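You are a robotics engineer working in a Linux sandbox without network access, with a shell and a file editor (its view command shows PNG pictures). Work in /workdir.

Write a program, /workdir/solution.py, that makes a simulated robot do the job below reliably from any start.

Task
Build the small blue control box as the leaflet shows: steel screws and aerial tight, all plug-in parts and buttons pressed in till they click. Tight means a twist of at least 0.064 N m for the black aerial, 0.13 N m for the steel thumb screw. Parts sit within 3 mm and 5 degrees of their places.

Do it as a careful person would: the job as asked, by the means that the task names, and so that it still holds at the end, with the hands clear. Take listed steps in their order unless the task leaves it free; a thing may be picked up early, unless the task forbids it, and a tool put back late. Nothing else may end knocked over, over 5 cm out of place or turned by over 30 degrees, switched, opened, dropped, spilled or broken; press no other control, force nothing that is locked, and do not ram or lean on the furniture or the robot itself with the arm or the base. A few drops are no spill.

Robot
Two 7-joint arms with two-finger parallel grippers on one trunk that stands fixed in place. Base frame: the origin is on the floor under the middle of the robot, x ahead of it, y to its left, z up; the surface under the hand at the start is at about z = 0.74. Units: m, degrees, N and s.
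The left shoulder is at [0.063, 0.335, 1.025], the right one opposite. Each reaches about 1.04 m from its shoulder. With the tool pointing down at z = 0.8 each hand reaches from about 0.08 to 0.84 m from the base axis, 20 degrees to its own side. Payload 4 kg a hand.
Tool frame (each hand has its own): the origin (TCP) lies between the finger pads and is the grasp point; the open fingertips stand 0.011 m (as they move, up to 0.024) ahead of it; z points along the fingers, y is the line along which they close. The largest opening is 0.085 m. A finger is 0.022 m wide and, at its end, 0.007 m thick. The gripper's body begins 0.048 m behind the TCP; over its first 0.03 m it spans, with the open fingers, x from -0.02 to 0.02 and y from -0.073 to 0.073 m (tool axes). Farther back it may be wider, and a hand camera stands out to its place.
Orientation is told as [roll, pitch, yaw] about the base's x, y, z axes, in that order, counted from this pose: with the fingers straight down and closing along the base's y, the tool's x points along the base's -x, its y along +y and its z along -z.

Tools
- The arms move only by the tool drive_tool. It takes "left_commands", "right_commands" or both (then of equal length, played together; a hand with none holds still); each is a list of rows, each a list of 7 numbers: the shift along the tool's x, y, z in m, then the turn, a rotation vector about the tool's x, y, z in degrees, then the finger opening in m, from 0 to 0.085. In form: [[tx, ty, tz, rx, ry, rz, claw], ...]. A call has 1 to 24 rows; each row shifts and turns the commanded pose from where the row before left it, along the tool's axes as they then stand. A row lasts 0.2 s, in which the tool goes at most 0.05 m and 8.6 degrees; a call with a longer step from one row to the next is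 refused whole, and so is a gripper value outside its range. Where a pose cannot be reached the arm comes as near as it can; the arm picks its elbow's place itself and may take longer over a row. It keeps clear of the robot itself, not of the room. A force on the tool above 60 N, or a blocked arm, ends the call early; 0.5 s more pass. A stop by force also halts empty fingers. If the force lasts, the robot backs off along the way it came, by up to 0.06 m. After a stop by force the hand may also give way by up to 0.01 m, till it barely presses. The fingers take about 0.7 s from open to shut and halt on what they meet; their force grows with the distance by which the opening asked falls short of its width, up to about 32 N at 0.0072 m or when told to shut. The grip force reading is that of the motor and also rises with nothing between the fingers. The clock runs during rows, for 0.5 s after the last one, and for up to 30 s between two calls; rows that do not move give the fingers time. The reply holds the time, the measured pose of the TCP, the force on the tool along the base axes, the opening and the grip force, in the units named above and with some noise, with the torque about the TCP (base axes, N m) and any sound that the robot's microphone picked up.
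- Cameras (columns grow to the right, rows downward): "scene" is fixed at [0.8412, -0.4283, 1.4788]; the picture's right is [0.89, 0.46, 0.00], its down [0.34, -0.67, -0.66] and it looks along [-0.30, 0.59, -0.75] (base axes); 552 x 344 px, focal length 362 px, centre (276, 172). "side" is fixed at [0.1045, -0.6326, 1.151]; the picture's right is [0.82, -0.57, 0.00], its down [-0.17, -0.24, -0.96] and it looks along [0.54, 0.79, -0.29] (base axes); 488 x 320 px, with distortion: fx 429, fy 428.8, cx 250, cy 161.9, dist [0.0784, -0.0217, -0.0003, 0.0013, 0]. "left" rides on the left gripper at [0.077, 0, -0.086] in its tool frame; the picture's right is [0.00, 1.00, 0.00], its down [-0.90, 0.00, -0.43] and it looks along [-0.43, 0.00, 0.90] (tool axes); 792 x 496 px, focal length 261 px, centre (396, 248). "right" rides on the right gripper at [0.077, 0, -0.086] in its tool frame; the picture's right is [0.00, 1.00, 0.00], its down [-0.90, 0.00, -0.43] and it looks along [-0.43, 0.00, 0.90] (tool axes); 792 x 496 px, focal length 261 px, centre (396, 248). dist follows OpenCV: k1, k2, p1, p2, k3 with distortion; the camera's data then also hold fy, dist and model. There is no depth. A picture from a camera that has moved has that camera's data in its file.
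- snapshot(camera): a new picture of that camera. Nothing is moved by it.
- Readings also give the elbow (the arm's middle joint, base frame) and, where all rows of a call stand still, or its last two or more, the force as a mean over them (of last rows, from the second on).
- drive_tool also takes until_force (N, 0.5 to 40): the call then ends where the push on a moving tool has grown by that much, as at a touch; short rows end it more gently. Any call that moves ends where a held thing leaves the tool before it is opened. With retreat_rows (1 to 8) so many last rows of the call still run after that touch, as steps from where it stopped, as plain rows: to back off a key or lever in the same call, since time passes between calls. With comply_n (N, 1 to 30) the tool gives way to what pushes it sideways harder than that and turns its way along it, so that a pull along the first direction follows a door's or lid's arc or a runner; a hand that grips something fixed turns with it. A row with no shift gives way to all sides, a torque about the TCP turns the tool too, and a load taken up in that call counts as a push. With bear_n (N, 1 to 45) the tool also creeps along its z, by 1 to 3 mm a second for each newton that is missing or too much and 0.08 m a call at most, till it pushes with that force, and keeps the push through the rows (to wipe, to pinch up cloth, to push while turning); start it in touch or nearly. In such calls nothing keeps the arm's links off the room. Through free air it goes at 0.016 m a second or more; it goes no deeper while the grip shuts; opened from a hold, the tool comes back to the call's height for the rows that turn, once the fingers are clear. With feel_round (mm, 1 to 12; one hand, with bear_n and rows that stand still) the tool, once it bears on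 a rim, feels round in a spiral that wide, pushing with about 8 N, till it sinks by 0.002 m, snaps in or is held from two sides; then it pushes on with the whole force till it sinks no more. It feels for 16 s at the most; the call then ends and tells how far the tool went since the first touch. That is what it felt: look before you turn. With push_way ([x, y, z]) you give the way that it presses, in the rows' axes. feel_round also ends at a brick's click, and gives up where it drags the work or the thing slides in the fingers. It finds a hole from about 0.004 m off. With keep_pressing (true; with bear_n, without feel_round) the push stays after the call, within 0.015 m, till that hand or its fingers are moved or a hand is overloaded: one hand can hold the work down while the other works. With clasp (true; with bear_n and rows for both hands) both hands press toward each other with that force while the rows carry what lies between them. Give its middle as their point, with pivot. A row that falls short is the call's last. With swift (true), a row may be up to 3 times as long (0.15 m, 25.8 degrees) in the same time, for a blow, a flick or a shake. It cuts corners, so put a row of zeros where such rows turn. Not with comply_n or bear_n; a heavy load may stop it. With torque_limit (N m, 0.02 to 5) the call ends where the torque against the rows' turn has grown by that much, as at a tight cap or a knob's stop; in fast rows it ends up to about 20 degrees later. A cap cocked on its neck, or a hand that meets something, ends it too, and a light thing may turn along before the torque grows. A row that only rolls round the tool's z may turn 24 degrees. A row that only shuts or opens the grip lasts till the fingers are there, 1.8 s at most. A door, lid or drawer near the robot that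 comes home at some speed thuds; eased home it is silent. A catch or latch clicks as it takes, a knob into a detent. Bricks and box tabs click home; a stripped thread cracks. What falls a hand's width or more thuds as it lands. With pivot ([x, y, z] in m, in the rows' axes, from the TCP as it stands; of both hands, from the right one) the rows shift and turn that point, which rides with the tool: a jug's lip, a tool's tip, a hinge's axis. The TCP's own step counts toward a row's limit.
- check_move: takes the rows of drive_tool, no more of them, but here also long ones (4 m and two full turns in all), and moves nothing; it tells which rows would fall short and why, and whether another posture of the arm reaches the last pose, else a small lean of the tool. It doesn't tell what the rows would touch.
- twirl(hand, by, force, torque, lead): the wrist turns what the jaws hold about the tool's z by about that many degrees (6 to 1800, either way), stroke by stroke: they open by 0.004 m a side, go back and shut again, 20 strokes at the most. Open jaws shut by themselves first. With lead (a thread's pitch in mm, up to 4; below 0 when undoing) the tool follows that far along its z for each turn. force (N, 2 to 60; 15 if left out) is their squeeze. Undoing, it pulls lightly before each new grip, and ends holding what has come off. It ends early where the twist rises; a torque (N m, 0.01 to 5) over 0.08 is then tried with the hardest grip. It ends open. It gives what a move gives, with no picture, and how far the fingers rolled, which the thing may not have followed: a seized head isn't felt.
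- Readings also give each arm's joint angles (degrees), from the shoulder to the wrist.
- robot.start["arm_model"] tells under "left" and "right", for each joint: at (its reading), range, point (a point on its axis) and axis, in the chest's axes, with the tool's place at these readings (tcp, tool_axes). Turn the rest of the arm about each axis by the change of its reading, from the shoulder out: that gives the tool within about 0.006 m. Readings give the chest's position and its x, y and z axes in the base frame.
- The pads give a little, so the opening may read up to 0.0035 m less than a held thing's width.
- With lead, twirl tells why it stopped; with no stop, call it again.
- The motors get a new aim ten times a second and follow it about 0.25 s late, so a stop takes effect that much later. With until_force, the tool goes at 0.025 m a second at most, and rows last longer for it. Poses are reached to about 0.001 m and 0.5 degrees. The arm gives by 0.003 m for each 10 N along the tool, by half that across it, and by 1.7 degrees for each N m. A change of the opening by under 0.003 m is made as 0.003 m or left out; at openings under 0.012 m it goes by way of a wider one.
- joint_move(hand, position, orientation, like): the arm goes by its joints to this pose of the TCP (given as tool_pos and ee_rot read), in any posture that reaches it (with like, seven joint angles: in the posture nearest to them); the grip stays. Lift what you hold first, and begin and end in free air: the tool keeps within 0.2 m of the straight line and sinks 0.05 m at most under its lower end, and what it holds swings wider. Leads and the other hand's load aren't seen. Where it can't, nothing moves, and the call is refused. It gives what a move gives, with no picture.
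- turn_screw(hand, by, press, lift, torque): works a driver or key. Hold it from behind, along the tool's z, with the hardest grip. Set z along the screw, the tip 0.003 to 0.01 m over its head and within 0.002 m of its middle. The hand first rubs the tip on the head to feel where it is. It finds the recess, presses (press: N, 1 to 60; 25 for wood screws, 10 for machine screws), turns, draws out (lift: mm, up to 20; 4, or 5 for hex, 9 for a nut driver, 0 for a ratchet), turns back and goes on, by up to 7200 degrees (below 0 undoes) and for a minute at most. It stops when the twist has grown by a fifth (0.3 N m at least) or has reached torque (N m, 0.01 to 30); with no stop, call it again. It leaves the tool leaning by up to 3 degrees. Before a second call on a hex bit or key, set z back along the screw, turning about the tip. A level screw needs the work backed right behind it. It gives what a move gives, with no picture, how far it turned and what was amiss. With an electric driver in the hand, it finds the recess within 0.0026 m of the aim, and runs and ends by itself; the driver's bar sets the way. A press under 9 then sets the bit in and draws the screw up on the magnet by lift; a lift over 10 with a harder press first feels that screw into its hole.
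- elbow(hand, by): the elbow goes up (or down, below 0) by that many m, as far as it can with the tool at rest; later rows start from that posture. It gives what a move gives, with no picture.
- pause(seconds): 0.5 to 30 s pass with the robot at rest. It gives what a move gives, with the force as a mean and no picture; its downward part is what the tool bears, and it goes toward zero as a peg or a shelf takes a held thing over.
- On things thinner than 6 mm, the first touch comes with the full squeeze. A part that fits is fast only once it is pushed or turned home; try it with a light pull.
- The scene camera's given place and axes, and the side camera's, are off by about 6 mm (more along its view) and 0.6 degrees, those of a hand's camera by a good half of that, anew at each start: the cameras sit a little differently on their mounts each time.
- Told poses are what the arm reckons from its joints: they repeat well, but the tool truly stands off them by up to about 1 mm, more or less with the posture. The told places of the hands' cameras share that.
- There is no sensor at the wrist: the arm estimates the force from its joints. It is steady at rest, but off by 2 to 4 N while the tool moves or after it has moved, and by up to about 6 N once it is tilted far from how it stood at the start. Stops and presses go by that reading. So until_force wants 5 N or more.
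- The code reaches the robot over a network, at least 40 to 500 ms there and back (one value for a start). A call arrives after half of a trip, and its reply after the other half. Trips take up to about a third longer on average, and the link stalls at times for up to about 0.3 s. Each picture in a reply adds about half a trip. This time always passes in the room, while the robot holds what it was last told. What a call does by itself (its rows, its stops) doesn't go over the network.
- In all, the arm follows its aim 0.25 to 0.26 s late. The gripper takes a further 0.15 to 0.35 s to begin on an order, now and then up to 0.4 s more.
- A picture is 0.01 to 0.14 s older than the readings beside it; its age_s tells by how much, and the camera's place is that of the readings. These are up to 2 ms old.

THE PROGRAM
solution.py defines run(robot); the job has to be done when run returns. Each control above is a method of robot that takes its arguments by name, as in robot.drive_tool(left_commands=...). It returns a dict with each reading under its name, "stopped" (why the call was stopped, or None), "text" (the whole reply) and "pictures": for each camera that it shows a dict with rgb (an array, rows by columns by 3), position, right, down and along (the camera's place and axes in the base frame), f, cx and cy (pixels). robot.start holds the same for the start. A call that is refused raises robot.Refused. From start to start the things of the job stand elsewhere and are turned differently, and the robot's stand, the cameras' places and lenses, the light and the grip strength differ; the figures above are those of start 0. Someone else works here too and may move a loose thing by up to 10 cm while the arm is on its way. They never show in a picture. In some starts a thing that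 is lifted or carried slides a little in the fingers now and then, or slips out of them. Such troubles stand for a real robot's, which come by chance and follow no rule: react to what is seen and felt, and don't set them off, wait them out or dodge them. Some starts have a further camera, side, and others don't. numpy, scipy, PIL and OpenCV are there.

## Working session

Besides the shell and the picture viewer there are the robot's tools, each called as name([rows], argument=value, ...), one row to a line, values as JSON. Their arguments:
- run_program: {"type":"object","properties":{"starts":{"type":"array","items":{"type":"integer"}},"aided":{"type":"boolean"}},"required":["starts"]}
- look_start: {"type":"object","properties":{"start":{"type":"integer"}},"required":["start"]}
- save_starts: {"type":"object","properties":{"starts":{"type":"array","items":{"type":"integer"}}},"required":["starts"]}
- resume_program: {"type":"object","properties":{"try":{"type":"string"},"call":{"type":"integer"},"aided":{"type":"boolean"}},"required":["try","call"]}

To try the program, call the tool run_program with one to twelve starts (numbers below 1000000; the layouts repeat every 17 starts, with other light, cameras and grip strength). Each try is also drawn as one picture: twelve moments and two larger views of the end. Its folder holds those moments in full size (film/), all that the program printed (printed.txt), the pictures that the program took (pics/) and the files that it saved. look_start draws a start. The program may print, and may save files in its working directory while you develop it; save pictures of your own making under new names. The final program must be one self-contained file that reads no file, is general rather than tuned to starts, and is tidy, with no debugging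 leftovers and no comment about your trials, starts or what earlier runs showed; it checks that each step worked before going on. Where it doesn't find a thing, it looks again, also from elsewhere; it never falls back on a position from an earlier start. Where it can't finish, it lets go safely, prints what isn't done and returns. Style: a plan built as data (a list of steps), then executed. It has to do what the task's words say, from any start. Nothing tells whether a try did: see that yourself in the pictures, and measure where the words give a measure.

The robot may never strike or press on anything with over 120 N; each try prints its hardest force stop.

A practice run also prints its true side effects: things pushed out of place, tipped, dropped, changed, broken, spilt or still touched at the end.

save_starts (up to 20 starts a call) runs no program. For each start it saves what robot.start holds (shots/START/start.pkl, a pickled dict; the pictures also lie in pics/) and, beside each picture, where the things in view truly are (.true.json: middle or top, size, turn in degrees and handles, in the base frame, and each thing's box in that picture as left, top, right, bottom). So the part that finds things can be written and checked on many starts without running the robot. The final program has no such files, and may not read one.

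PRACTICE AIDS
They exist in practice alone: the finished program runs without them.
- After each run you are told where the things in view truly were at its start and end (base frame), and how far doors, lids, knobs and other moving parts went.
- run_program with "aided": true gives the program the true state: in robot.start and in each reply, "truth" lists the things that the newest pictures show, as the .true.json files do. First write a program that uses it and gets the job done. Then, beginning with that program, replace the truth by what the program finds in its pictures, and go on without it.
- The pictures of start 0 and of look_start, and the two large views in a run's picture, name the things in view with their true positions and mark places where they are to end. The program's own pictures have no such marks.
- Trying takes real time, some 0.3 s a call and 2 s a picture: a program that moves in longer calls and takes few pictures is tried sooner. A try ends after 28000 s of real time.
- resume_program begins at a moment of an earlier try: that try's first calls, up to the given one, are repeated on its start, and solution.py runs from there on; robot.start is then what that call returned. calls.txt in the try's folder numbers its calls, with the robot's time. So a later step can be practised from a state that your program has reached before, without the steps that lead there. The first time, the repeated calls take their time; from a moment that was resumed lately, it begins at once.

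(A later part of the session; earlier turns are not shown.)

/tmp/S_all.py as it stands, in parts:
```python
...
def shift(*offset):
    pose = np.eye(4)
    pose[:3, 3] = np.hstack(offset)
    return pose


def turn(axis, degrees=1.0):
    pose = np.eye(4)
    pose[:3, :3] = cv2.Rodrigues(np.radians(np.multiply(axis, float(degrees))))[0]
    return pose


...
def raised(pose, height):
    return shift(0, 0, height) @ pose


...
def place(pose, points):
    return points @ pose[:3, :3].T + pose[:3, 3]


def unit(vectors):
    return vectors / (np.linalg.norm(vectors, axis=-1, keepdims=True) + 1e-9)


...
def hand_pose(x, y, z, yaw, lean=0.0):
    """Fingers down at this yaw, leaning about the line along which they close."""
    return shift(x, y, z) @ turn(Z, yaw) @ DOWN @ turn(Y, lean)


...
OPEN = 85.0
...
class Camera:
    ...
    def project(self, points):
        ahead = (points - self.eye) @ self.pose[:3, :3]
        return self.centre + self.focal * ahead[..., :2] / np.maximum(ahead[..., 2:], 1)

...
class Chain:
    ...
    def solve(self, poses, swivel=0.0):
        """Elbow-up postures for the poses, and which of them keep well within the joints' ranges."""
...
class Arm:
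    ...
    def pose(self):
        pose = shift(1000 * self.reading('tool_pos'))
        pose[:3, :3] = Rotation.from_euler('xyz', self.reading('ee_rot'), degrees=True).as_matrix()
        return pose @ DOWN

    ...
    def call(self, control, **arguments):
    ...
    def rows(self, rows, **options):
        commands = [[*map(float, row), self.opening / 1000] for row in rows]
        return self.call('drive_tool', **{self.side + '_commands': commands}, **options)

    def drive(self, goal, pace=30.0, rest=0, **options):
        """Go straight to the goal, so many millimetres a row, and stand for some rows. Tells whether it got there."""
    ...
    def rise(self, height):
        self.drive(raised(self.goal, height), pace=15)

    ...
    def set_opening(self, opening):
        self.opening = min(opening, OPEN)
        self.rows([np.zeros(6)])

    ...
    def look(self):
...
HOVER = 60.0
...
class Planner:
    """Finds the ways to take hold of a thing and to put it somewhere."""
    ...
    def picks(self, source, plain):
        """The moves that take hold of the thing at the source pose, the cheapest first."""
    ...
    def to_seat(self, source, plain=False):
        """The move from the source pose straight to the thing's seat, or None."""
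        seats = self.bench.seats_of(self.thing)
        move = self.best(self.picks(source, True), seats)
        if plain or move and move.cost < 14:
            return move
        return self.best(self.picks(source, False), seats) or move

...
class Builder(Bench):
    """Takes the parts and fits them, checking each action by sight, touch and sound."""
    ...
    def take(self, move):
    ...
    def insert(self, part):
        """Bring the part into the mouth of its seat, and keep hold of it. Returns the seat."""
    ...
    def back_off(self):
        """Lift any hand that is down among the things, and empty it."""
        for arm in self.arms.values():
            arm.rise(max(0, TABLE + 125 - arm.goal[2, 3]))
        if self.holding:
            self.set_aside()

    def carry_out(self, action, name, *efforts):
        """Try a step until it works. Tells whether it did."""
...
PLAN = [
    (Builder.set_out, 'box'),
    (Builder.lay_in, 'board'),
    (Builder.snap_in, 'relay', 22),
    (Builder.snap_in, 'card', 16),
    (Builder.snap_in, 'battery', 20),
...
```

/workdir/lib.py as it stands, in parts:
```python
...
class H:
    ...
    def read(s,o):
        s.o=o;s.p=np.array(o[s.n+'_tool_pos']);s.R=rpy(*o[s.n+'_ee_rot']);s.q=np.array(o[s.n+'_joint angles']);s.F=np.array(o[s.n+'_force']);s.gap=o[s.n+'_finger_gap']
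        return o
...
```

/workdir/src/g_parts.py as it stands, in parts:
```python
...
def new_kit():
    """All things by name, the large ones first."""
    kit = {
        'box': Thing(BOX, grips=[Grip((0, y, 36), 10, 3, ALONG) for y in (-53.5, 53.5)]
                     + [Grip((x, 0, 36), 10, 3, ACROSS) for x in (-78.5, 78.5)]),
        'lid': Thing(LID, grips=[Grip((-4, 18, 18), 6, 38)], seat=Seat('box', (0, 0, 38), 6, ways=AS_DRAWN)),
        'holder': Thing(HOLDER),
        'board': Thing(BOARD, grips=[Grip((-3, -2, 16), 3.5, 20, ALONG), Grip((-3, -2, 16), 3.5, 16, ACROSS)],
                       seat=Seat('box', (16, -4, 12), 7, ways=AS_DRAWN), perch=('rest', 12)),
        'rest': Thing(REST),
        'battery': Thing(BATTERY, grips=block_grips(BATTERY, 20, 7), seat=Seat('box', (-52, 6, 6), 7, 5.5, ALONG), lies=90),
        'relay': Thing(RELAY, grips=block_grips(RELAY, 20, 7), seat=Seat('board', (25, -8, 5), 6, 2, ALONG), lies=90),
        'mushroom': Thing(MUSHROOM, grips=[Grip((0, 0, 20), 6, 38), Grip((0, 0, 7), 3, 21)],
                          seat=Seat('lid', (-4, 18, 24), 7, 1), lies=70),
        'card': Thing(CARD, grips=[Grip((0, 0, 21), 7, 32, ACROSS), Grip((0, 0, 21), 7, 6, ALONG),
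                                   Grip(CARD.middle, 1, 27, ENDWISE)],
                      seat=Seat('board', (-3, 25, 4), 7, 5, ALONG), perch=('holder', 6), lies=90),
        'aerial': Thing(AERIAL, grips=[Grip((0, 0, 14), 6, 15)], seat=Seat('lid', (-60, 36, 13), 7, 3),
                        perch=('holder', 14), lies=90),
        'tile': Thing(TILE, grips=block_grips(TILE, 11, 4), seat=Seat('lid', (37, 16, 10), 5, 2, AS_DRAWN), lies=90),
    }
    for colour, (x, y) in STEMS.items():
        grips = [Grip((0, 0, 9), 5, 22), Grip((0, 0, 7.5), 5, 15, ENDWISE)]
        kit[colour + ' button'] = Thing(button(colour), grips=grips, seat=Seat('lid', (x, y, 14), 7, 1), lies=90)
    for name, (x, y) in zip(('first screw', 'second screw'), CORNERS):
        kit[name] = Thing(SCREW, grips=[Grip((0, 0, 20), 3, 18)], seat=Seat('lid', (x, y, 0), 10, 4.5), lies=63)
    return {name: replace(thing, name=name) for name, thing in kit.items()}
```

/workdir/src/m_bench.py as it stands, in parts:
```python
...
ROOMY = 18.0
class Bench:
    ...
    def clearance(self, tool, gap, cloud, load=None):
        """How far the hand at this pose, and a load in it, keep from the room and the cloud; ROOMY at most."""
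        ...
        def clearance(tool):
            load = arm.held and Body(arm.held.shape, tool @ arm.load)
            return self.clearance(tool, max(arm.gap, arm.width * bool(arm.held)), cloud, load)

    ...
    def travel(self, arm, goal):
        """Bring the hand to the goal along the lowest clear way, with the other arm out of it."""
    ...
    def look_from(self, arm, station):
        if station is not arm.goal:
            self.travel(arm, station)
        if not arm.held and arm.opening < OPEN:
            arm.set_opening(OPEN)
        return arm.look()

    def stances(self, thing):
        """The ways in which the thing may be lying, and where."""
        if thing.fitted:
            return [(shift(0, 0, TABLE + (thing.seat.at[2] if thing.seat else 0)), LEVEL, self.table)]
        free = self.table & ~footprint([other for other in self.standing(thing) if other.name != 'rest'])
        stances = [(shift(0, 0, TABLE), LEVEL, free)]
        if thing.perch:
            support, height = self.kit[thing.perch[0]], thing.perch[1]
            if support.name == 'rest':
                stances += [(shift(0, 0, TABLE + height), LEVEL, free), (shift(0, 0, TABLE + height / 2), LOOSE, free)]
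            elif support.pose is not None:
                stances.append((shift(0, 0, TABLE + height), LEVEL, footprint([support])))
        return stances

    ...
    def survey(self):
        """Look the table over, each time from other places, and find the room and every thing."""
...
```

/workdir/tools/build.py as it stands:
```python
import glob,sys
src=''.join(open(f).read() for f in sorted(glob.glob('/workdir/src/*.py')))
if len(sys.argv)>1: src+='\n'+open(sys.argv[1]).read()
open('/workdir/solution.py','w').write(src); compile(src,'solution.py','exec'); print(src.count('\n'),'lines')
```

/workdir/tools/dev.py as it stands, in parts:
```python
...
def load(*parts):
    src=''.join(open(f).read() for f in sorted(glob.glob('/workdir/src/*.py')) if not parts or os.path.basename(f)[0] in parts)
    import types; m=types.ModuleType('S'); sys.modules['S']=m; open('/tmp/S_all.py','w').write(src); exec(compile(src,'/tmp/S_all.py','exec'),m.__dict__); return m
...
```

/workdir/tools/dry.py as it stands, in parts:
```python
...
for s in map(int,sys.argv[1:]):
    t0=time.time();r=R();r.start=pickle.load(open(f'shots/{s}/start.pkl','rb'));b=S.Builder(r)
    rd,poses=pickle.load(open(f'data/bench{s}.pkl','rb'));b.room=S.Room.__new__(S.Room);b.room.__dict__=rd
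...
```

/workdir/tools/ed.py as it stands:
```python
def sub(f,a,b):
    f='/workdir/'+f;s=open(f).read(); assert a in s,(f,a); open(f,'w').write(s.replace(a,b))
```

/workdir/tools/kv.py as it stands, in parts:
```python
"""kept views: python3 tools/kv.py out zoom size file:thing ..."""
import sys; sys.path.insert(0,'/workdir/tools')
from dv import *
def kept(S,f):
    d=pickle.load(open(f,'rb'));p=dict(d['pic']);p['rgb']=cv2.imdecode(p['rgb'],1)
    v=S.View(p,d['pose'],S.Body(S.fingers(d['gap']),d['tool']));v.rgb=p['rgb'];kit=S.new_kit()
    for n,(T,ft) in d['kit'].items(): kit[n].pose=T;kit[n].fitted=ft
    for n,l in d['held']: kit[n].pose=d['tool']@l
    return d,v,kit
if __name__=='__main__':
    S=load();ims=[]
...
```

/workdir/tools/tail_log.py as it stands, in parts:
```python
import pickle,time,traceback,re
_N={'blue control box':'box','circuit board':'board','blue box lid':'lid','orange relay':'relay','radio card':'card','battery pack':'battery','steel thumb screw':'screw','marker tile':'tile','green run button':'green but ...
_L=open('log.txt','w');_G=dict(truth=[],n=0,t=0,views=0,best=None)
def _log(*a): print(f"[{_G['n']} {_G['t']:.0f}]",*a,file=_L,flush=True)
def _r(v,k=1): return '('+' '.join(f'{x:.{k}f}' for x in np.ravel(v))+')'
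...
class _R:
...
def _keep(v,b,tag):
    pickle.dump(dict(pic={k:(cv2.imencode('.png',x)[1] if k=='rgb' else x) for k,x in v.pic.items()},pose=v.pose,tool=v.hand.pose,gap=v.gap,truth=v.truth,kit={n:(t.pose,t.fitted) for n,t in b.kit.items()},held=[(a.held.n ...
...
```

```bash
cd /workdir && python3 - <<'EOF'
import sys; sys.path.insert(0,'tools')
from ed import sub
sub('src/m_bench.py','''    def stances(self, thing):''','''    def views_round(self, spot):
        """Close views of a spot from four sides."""
        arms = sorted(self.arms.values(), key=lambda arm: np.linalg.norm(arm.chain.shoulder - spot))
        cloud, views = self.cloud(), []
        for yaw in (90, 180, 270, 0):
            for arm, tilt, away, more in product(arms, (0, 15, 30), (75, 110), (0, 30, -30)):
                outward = turn(unit(np.cross(spot - arm.chain.shoulder, Z)), tilt)
                station = shift(spot) @ outward @ hand_pose(0, 0, away, yaw + more)
                if arm.chain.solve([station])[1][0] and self.clearance(station, OPEN, cloud) == ROOMY:
                    with suppress(NoWay):
                        views.append(self.look_from(arm, station))
                        break
        return views

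    def stances(self, thing):''')
EOF
cat > tools/tail_drop.py <<'EOF'
def _ring(b,name,at,tag):
    arm=b.move.arm;arm.look()
    k='screw' if 'screw' in name else name
    c=[x for x in _G['truth'] if _N.get(x['name'])==k]
    spot=min([np.array(x['centre'])*1e3 for x in c],key=lambda p:np.linalg.norm(p-at)) if c else np.r_[at[:2],760]
    vs=b.views_round(spot+np.random.normal(0,8,3)*[1,1,0])
    for v in vs: _keep(v,b,'ring_'+tag+'_'+name.replace(' ','-'))
    c=[x for v in vs for x in v.truth if _N.get(x['name'])==k]
    x=min(c,key=lambda x:np.linalg.norm(np.array(x['centre'])*1e3-spot)) if c else None
    _log('DROP',name,'from',_r(at,0),len(vs),'views',x and (x['centre'],x['tilt']))
    if x: b.room.clutter=np.vstack([b.room.clutter,np.array(x['centre'])*1e3+np.array(list(product((-12,0,12),repeat=3)))])
def _drop(b,p,tag):
    arm=b.move.arm;at=place(arm.goal@arm.load,p.shape.middle);arm.held=None;p.pose=None;arm.set_opening(arm.width+12);arm.call('pause',seconds=1.5);arm.rise(20);_ring(b,p.name,at,tag)
def _exp(robot):
    b=Builder(robot);b.survey();rng=np.random.default_rng(int(robot.start['left_tool_pos'][0]*1e4));mode=int(robot.start['left_tool_pos'][0]*1e4)%1
    MODE={MODES}.get(tuple(np.round(b.kit['box'].pose[:2,3]/50).astype(int)),'A');_log('MODE',MODE)
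    b.in_doubt=False
    inner=['relay','card','battery'];outer=['first screw','second screw','tile','green button','white button','black button','mushroom','aerial']
    done={'A':[],'B':PLAN[:2],'C':PLAN[:1]+PLAN[5:6]}[MODE]
    for st in done: b.carry_out(*st)
    for n in {'A':inner+outer+['board'],'B':inner+outer[:1]+['lid'],'C':inner+outer}[MODE]:
        p=b.kit[n]
        try:
            if p.pose is None: continue
            m=Planner(b,p).picks(p.pose,True)
            if not m: continue
            over=MODE!='A' and not (MODE=='C' and n in inner) and n!='first screw'
            m=Planner(b,p).to_seat(p.pose) if over else m[0]
            b.take(m);arm=m.arm
            _keep(arm.look(),b,'held_'+n.replace(' ','-'))
            if over: b.travel(arm,shift(*rng.normal(0,12,2),0)@raised(m.target@m.grasp,HOVER))
            else:
                arm.rise(15);arm.drive(arm.goal@turn(Y,rng.choice([-35,25,-25])))
            _drop(b,p,MODE)
        except Trouble as e: _log('TROUBLE',n,e);b.back_off()
    b.back_off();b.survey()
def run(robot):
    try: _exp(_R(robot))
    except Exception: _log(traceback.format_exc());raise
    finally: _log('END')
EOF
sed -i "s/{MODES}/{(12,1):'B',(13,3):'C',(13,4):'A'}/" tools/tail_drop.py
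cat tools/tail_log.py tools/tail_drop.py > /tmp/tail.py; python3 tools/build.py /tmp/tail.py; python3 - <<'EOF'
import pickle,numpy as np
for s in (17,19,21,26,27,28,29,31,32,33):
    print(s,np.round(pickle.load(open(f'/workdir/data/bench{s}.pkl','rb'))[1]['box'][:2,3]/50,1))
EOF
```

```text
1613 lines
17 [12.   1.2]
19 [13.5  3.3]
21 [14.8  2.9]
26 [11.3  1.5]
27 [11.6  1.5]
28 [11.4  1.4]
29 [12.7  1.8]
31 [12.9  4. ]
32 [14.2  2. ]
33 [12.1  1.4]
```

```bash
cd /workdir && python3 - <<'EOF'
import pickle,re
M={}
for s,m in {17:'B',19:'C',31:'A',27:'B',29:'C',32:'A',33:'C',28:'A'}.items():
    st=pickle.load(open(f'shots/{s}/start.pkl','rb'));M[tuple(round(float(x),3) for x in st['left_tool_pos'])]=m
print(M)
t=open('tools/tail_drop.py').read()
t=re.sub(r"MODE=\{\(12.*?,'A'\);",f"MODE={M}.get(tuple(round(float(x),3) for x in robot.start['left_tool_pos']),'A');",t)
open('tools/tail_drop.py','w').write(t)
EOF
cat tools/tail_log.py tools/tail_drop.py > /tmp/tail.py; python3 tools/build.py /tmp/tail.py
```

```text
{(0.488, 0.241, 1.067): 'B', (0.532, 0.47, 1.012): 'C', (0.491, 0.39, 1.039): 'A', (0.443, 0.315, 1.04): 'B', (0.485, 0.398, 1.079): 'C', (0.516, 0.348, 1.058): 'A', (0.507, 0.369, 1.033): 'C', (0.402, 0.223, 1.093): 'A'}
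1613 lines
```

run_program(starts=[17,19,31,29], aided=true)

```text
start 17: the program crashed; ended at 585 s after 303 calls; force stops 0; side effects: none; picture: runs/026_start17/film.png
truly, at the start (base frame, m): blue control box middle [0.6, 0.059, 0.762], turned -88.0 degrees; circuit board middle [0.435, 0.255, 0.75], turned 138.0 degrees; blue box lid middle [0.622, -0.136, 0.756], turned -91.0 degrees; orange relay middle [0.408, 0.013, 0.753], turned -117.0 degrees; radio card middle [0.694, 0.285, 0.759], turned -95.0 degrees; battery pack middle [0.455, 0.112, 0.754], turned -77.0 degrees; steel thumb screw middle [0.522, 0.33, 0.752], turned -149.0 degrees; steel thumb screw middle [0.633, 0.369, 0.752], turned 15.0 degrees; marker tile middle [0.737, 0.082, 0.747], turned -90.0 degrees; green run button middle [0.515, -0.066, 0.747], turned -106.0 degrees; white home button middle [0.695, -0.023, 0.747], turned -151.0 degrees; black grip button middle [0.459, 0.172, 0.747], turned -23.0 degrees; red stop mushroom middle [0.495, 0.016, 0.754], turned -73.0 degrees; black aerial middle [0.729, 0.199, 0.791], turned -95.0 degrees; board rest middle [0.53, 0.225, 0.746], turned -90.0 degrees; brass pinion middle [0.525, -0.345, 0.75], turned -90.0 degrees
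truly, at the end (base frame, m): blue control box middle [0.6, 0.059, 0.762], turned -88.0 degrees; circuit board middle [0.596, 0.043, 0.762], turned -88.0 degrees; blue box lid middle [0.613, 0.057, 0.797], turned -89.0 degrees; orange relay middle [0.599, 0.009, 0.776], turned -89.0 degrees; radio card middle [0.611, 0.038, 0.767], turned -91.0 degrees; battery pack middle [0.607, 0.112, 0.764], turned -87.0 degrees; steel thumb screw middle [0.462, 0.328, 0.747], turned -140.0 degrees; steel thumb screw middle [0.633, 0.369, 0.752], turned 15.0 degrees; marker tile middle [0.737, 0.082, 0.747], turned -90.0 degrees; green run button middle [0.515, -0.066, 0.747], turned -106.0 degrees; white home button middle [0.695, -0.023, 0.747], turned -151.0 degrees; black grip button middle [0.459, 0.172, 0.747], turned -23.0 degrees; red stop mushroom middle [0.495, 0.016, 0.754], turned -73.0 degrees; black aerial middle [0.729, 0.199, 0.791], turned -95.0 degrees; control box leaflet middle [0.888, 0.062, 0.873], turned -87.0 degrees; toothed jaw middle [0.673, -0.358, 0.773], turned -94.0 degrees
board: the fingers did not close on the board
Traceback (most recent call last):
  File "solution.py", line 1611, in run
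    try: _exp(_R(robot))
         ~~~~^^^^^^^^^^^
  File "solution.py", line 1609, in _exp
    b.back_off();b.survey()
                 ~~~~~~~~^^
  File "solution.py", line 1060, in survey
    self.take_stock(views)
    ~~~~~~~~~~~~~~~^^^^^^^
  File "solution.py", line 1546, in g
    try: o=f(s,*a,**k)
           ~^^^^^^^^^^
  File "solution.py", line 1071, in take_stock
    raise Lost(f'the {thing.name} is not to be seen')
<run_path>.Lost: the box is not to be seen

start 19: the program ran to its end; ended at 773 s after 337 calls; force stops 0; side effects: none; picture: runs/026_start19/film.png
truly, at the start (base frame, m): blue control box middle [0.674, 0.165, 0.762], turned -94.0 degrees; circuit board middle [0.513, 0.162, 0.75], turned -65.0 degrees; blue box lid middle [0.711, -0.026, 0.756], turned -80.0 degrees; orange relay middle [0.523, 0.263, 0.753], turned -112.0 degrees; radio card middle [0.733, 0.379, 0.759], turned -101.0 degrees; battery pack middle [0.794, 0.165, 0.754], turned -26.0 degrees; steel thumb screw middle [0.582, 0.471, 0.752], turned -127.0 degrees; steel thumb screw middle [0.554, 0.388, 0.752], turned -83.0 degrees; marker tile middle [0.609, -0.123, 0.747], turned -133.0 degrees; green run button middle [0.555, -0.013, 0.747], turned 30.0 degrees; white home button middle [0.786, 0.221, 0.747], turned 98.0 degrees; black grip button middle [0.767, -0.165, 0.747], turned -34.0 degrees; red stop mushroom middle [0.475, -0.127, 0.754], turned -11.0 degrees; black aerial middle [0.759, 0.29, 0.791], turned -101.0 degrees; board rest middle [0.58, 0.325, 0.746], turned -90.0 degrees; brass pinion middle [0.575, -0.245, 0.75], turned -90.0 degrees
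truly, at the end (base frame, m): blue control box middle [0.674, 0.165, 0.762], turned -93.0 degrees; circuit board middle [0.513, 0.162, 0.75], turned -65.0 degrees; blue box lid middle [0.675, 0.165, 0.794], turned -93.0 degrees; orange relay middle [0.568, 0.246, 0.753], turned -92.0 degrees; radio card middle [0.763, 0.39, 0.757], turned -150.0 degrees; battery pack middle [0.794, 0.165, 0.754], turned -26.0 degrees; steel thumb screw middle [0.629, 0.214, 0.797], turned 154.0 degrees; steel thumb screw middle [0.594, 0.38, 0.752], turned -132.0 degrees; marker tile middle [0.675, 0.139, 0.8], turned -104.0 degrees; green run button middle [0.661, 0.17, 0.799], turned 43.0 degrees; white home button middle [0.787, 0.221, 0.747], turned 98.0 degrees; black grip button middle [0.767, -0.165, 0.747], turned -34.0 degrees; red stop mushroom middle [0.677, 0.203, 0.804], turned 13.0 degrees; black aerial middle [0.762, 0.2, 0.746], turned -27.0 degrees; toothed jaw middle [0.651, -0.257, 0.773], turned -85.0 degrees; toothed jaw middle [0.723, -0.259, 0.773], turned -94.0 degrees

start 31: the program ran to its end; ended at 813 s after 380 calls; force stops 0; side effects: none; picture: runs/026_start31/film.png
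truly, at the start (base frame, m): blue control box middle [0.643, 0.199, 0.762], turned 176.0 degrees; circuit board middle [0.369, 0.211, 0.75], turned 161.0 degrees; blue box lid middle [0.72, -0.118, 0.756], turned 98.0 degrees; orange relay middle [0.529, 0.381, 0.753], turned 73.0 degrees; radio card middle [0.713, 0.412, 0.759], turned -120.0 degrees; battery pack middle [0.493, 0.132, 0.754], turned -130.0 degrees; steel thumb screw middle [0.806, 0.303, 0.752], turned -64.0 degrees; steel thumb screw middle [0.589, 0.449, 0.752], turned 129.0 degrees; marker tile middle [0.452, 0.043, 0.747], turned 82.0 degrees; green run button middle [0.494, -0.003, 0.747], turned -105.0 degrees; white home button middle [0.624, 0.068, 0.747], turned -114.0 degrees; black grip button middle [0.522, -0.118, 0.747], turned 102.0 degrees; red stop mushroom middle [0.593, 0.011, 0.754], turned 117.0 degrees; black aerial middle [0.707, 0.32, 0.791], turned -120.0 degrees; board rest middle [0.456, 0.203, 0.746], turned -92.0 degrees; small parts holder middle [0.716, 0.378, 0.751], turned -120.0 degrees
truly, at the end (base frame, m): blue control box middle [0.643, 0.199, 0.762], turned 176.0 degrees; circuit board middle [0.382, 0.205, 0.756], turned 163.0 degrees; blue box lid middle [0.72, -0.118, 0.756], turned 98.0 degrees; orange relay middle [0.555, 0.307, 0.753], turned 70.0 degrees; radio card middle [0.756, 0.498, 0.743], turned 111.0 degrees; battery pack middle [0.518, 0.163, 0.751], turned -130.0 degrees; steel thumb screw middle [0.806, 0.303, 0.752], turned -64.0 degrees; steel thumb screw middle [0.647, 0.463, 0.747], turned 122.0 degrees; marker tile middle [0.46, 0.096, 0.747], turned -99.0 degrees; green run button middle [0.542, 0.019, 0.747], turned -27.0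 degrees; white home button middle [0.555, 0.122, 0.747], turned -107.0 degrees; black grip button middle [0.472, -0.136, 0.747], turned 110.0 degrees; red stop mushroom middle [0.582, 0.016, 0.754], turned 115.0 degrees; black aerial middle [0.71, 0.32, 0.77], turned -97.0 degrees; toothed jaw middle [0.651, -0.257, 0.773], turned -85.0 degrees; toothed jaw middle [0.723, -0.258, 0.773], turned -94.0 degrees

start 29: the program ran to its end; ended at 875 s after 444 calls; force stops 0; side effects: none; picture: runs/026_start29/film.png
truly, at the start (base frame, m): blue control box middle [0.636, 0.088, 0.762], turned 168.0 degrees; circuit board middle [0.546, 0.349, 0.761], turned 82.0 degrees; blue box lid middle [0.711, -0.064, 0.756], turned 173.0 degrees; orange relay middle [0.433, 0.379, 0.753], turned -124.0 degrees; radio card middle [0.756, 0.293, 0.759], turned -97.0 degrees; battery pack middle [0.692, 0.351, 0.754], turned 11.0 degrees; steel thumb screw middle [0.745, 0.481, 0.752], turned 65.0 degrees; steel thumb screw middle [0.633, 0.428, 0.752], turned 149.0 degrees; marker tile middle [0.529, -0.066, 0.747], turned 151.0 degrees; green run button middle [0.5, 0.01, 0.747], turned 114.0 degrees; white home button middle [0.719, -0.166, 0.747], turned 99.0 degrees; black grip button middle [0.571, -0.114, 0.747], turned 74.0 degrees; red stop mushroom middle [0.585, 0.203, 0.754], turned -172.0 degrees; black aerial middle [0.788, 0.205, 0.791], turned -97.0 degrees; board rest middle [0.585, 0.332, 0.746], turned -91.0 degrees; brass pinion middle [0.575, -0.245, 0.75], turned -90.0 degrees
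truly, at the end (base frame, m): blue control box middle [0.636, 0.088, 0.762], turned 168.0 degrees; circuit board middle [0.546, 0.349, 0.761], turned 82.0 degrees; blue box lid middle [0.636, 0.088, 0.794], turned 168.0 degrees; orange relay middle [0.408, 0.435, 0.748], turned 58.0 degrees; radio card middle [0.693, 0.301, 0.743], turned -97.0 degrees; battery pack middle [0.686, 0.381, 0.754], turned 11.0 degrees; steel thumb screw middle [0.699, 0.123, 0.797], turned 55.0 degrees; steel thumb screw middle [0.689, 0.449, 0.747], turned 132.0 degrees; marker tile middle [0.598, 0.079, 0.798], turned 165.0 degrees; green run button middle [0.698, 0.094, 0.799], turned 56.0 degrees; white home button middle [0.613, 0.147, 0.799], turned -150.0 degrees; black grip button middle [0.598, 0.116, 0.8], turned 61.0 degrees; red stop mushroom middle [0.63, 0.003, 0.754], turned 177.0 degrees; black aerial middle [0.788, 0.205, 0.791], turned -97.0 degrees; toothed jaw middle [0.723, -0.258, 0.773], turned -94.0 degrees; wrist camera middle [0.78, -0.28, 0.753], turned -96.0 degrees
lid: the fingers met something beside the lid
```

```bash
cd /workdir; grep -h "DROP\|TROUBLE\|MODE" runs/026_*/log.txt | cut -c1-150; cat > tools/rings.py <<'EOF'
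import sys; sys.path.insert(0,'/workdir/tools')
from kv import *
import collections
def rings(pat):
    G=collections.OrderedDict()
    for f in sorted(glob.glob(f'/workdir/runs/{pat}/v*_ring_*.pkl')): G.setdefault((f.split('/')[-2],f.split('_')[-1][:-4].replace('-',' ')),[]).append(f)
    return G
def truth_of(ds,n,near):
    k='screw' if 'screw' in n else n.split()[0]
    c=[x for d in ds for x in d['truth'] if NAMES.get(x['name'])==k]
    return min(c,key=lambda x:np.linalg.norm(np.array(x['centre'])*1e3-near)) if c else None
def centre(V): return np.mean([S_.place(v.hand.pose,75*S_.Z) for v in V],0)
if __name__=='__main__':
    S=S_=load();rows=[]
    for (r,n),fs in rings(sys.argv[1]).items():
        if len(sys.argv)>2 and not any(a in n for a in sys.argv[2:]): continue
        K=[kept(S,f) for f in fs];x=truth_of([k[0] for k in K],n,centre([k[1] for k in K]));c=np.array(x['centre'])*1e3;ims=[]
        z=2.6*18/max(18,K[0][2][n].shape.size)
        for d,v,kit in K:
            u=v.project(c);A=np.array([[z,0,80-u[0]*z],[0,z,80-u[1]*z]]);ims.append(cv2.warpAffine(np.ascontiguousarray((255*np.clip(v.image,0,1)**.8).astype(np.uint8)[:,:,::-1]),A,(160,160),flags=cv2.INTER_CUBIC))
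        im=np.hstack(ims+[ims[0]*0]*(4-len(ims)));cv2.putText(im,f"{r[-2:]} {n} {x['tilt']}",(3,12),0,.45,(0,255,255),1);rows.append(im)
    rows+=[rows[0]*0]*(len(rows)%2)
    cv2.imwrite('/workdir/view/a.png',np.vstack([np.hstack(rows[i:i+2]) for i in range(0,len(rows),2)]))
EOF
python3 tools/rings.py '026*' relay card battery tile button
```

```text
[38 56] MODE B
[47 94] TROUBLE in take the fingers did not close on the board score 0.70
[47 94] TROUBLE in insert the fingers did not close on the board score 0.70
[141 272] DROP relay from (598 8 830) 4 views ([0.598, 0.009, 0.776], 0)
[172 332] DROP card from (611 40 830) 4 views ([0.611, 0.038, 0.767], 0)
[201 391] DROP battery from (611 109 820) 4 views ([0.607, 0.112, 0.764], 10)
[231 456] DROP first screw from (533 331 830) 4 views ([0.462, 0.328, 0.747], 63)
[262 531] DROP lid from (607 54 854) 4 views ([0.613, 0.057, 0.797], 2)
[38 66] MODE C
[91 214] DROP relay from (517 249 832) 4 views ([0.568, 0.246, 0.753], 180)
[121 287] DROP card from (728 380 834) 4 views ([0.763, 0.389, 0.757], 90)
[151 360] DROP first screw from (541 387 830) 4 views ([0.594, 0.38, 0.752], 180)
[180 423] DROP second screw from (639 233 850) 4 views ([0.629, 0.214, 0.797], 90)
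[209 487] DROP tile from (675 142 856) 4 views ([0.675, 0.139, 0.8], 0)
[238 558] DROP green button from (653 194 860) 4 views ([0.661, 0.17, 0.799], 87)
[267 633] DROP mushroom from (691 180 874) 4 views ([0.677, 0.203, 0.804], 61)
[297 709] DROP aerial from (719 223 888) 4 views ([0.762, 0.2, 0.746], 93)
[38 54] MODE C
[45 87] TROUBLE in take the fingers met something beside the lid score 0.74
[45 87] TROUBLE in insert the fingers met something beside the lid score 0.74
[131 240] TROUBLE in travel the right arm refused a move: it found no way there; nothing moved score 0.66
[131 240] TROUBLE relay the right arm refused a move: it found no way there; nothing moved
[164 302] DROP card from (766 291 837) 4 views ([0.693, 0.301, 0.743], 90)
[194 357] DROP battery from (689 364 833) 4 views ([0.686, 0.381, 0.754], 0)
[221 411] DROP first screw from (621 424 830) 3 views ([0.689, 0.449, 0.747], 63)
[252 473] DROP second screw from (713 110 850) 4 views ([0.699, 0.123, 0.797], 90)
[281 537] DROP tile from (600 78 856) 4 views ([0.598, 0.08, 0.798], 13)
[310 604] DROP green button from (676 106 860) 4 views ([0.698, 0.094, 0.799], 90)
[340 684] DROP white button from (626 123 860) 4 views ([0.613, 0.147, 0.799], 90)
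[371 759] DROP black button from (587 118 860) 4 views ([0.598, 0.116, 0.8], 37)
[402 823] DROP mushroom from (634 50 874) 4 views ([0.63, 0.003, 0.754], 180)
[38 60] MODE A
[47 100] TROUBLE in take the fingers did not close on the relay score 0.89
[47 100] TROUBLE relay the fingers did not close on the relay
[68 135] DROP card from (706 415 835) 0 views None
[100 210] DROP battery from (497 139 831) 4 views ([0.518, 0.163, 0.751], 90)
[123 253] DROP second screw from (577 445 830) 1 views ([0.647, 0.463, 0.747], 63)
[155 327] DROP tile from (453 53 825) 4 views ([0.46, 0.096, 0.747], 180)
[187 402] DROP green button from (501 2 824) 4 views ([0.542, 0.019, 0.747], 180)
[217 470] DROP white button from (617 72 823) 4 views ([0.555, 0.122, 0.747], 0)
[249 537] DROP black button from (514 -122 824) 4 views ([0.472, -0.136, 0.747], 180)
[280 609] DROP mushroom from (586 15 828) 4 views ([0.582, 0.016, 0.754], 0)
[310 680] DROP aerial from (708 319 868) 4 views ([0.71, 0.32, 0.77], 85)
[340 755] DROP board from (376 210 825) 4 views ([0.382, 0.205, 0.756], 11)
```

View /workdir/view/a.png

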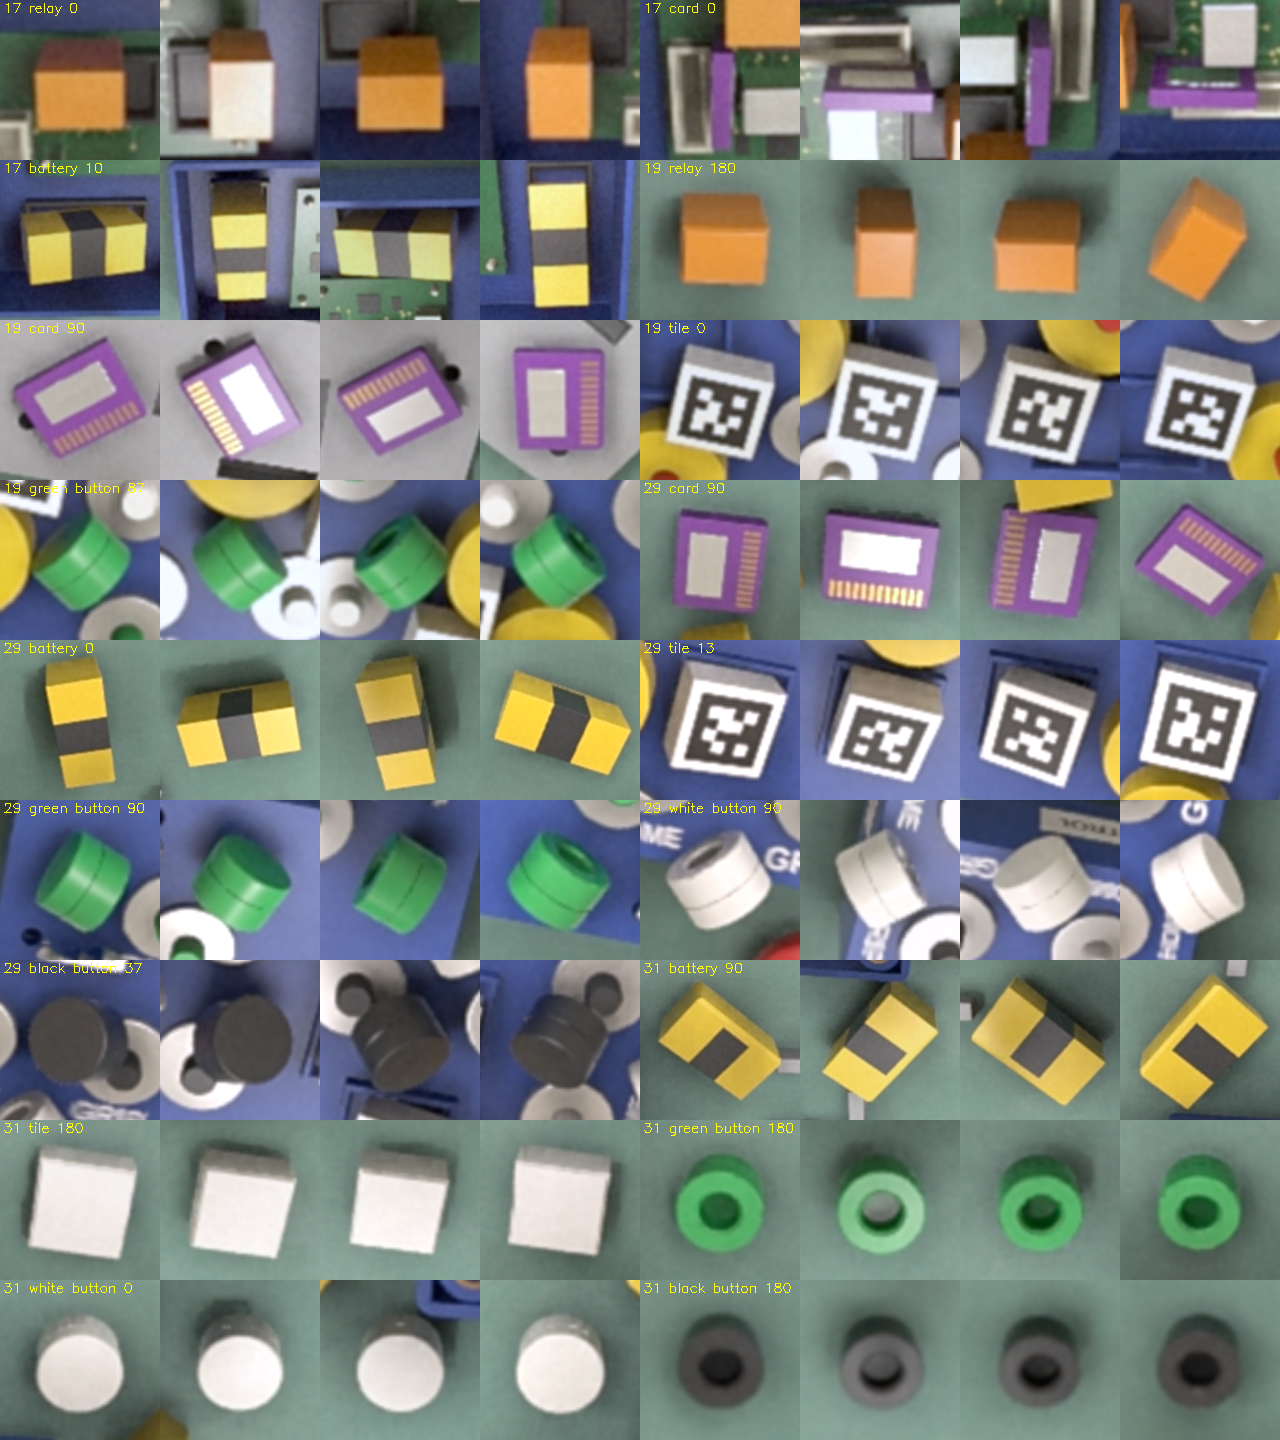

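```bash
cd /workdir && python3 tools/rings.py '026*' screw mushroom aerial board lid; sed -n 4,14p runs/026_start17/log.txt | cut -c1-160; sed -n 4,14p runs/026_start29/log.txt | cut -c1-160;  sed -n 3,6p runs/026_start31/log.txt | cut -c1-160
```

```text
[38 56] STEP board
[38 56]  take board left w 20 lean 0 at (435 256 752) cost 4.9
[42 86]   measure board 0.70 err(0.2 0.3 1.7 -0.1) tilt 0
[47 94] TROUBLE in take the fingers did not close on the board score 0.70
[47 94] TROUBLE in insert the fingers did not close on the board score 0.70
[88 143] stock: missing []
[88 143]  take board left w 20 lean 0 at (434 335 750) cost 5.2
[92 170]   measure board 0.67 err(-0.8 0.4 0.0 -0.2) tilt 0
[97 179]   gap 19.9
[100 189]   load (-0.0 -0.0 -0.1) (0.0 -0.0 -0.0) gap 19.9 0.58 err(-0.4 0.2 -0.2 -0.8) tilt 0
[100 189]   measure box 0.74 err(-0.8 0.6 0.0 -0.6) tilt 0
[38 54] STEP lid
[38 54]  take lid right w 38 lean 0 at (711 -64 756) cost 4.3
[41 80]   measure lid 0.74 err(0.5 -0.1 0.0 0.5) tilt 0
[44 86]     drive_tool {'until_force': 8} z 779.4 gap 48.2 F (0.7 -0.2 1.4) | stopped in row 12: 
[45 87]     drive_tool {'until_force': 8} z 779.5 gap 48.2 F (-0.4 0.3 0.3) | stopped in row 1: 
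[45 87] TROUBLE in take the fingers met something beside the lid score 0.74
[45 87] TROUBLE in insert the fingers met something beside the lid score 0.74
[86 136] stock: missing []
[86 136]  take lid right w 38 lean 10 at (758 -91 756) cost 4.7
[89 168]   measure lid 0.71 err(0.5 0.3 0.0 0.5) tilt 0
[94 176]   gap 37.4
[38 60]  take relay left w 22.0 lean 0 at (529 381 753) cost 2.1
[42 91]   measure relay 0.89 err(-0.4 -0.2 0.0 -0.1) tilt 0
[47 100] TROUBLE in take the fingers did not close on the relay score 0.89
[47 100] TROUBLE relay the fingers did not close on the relay
```

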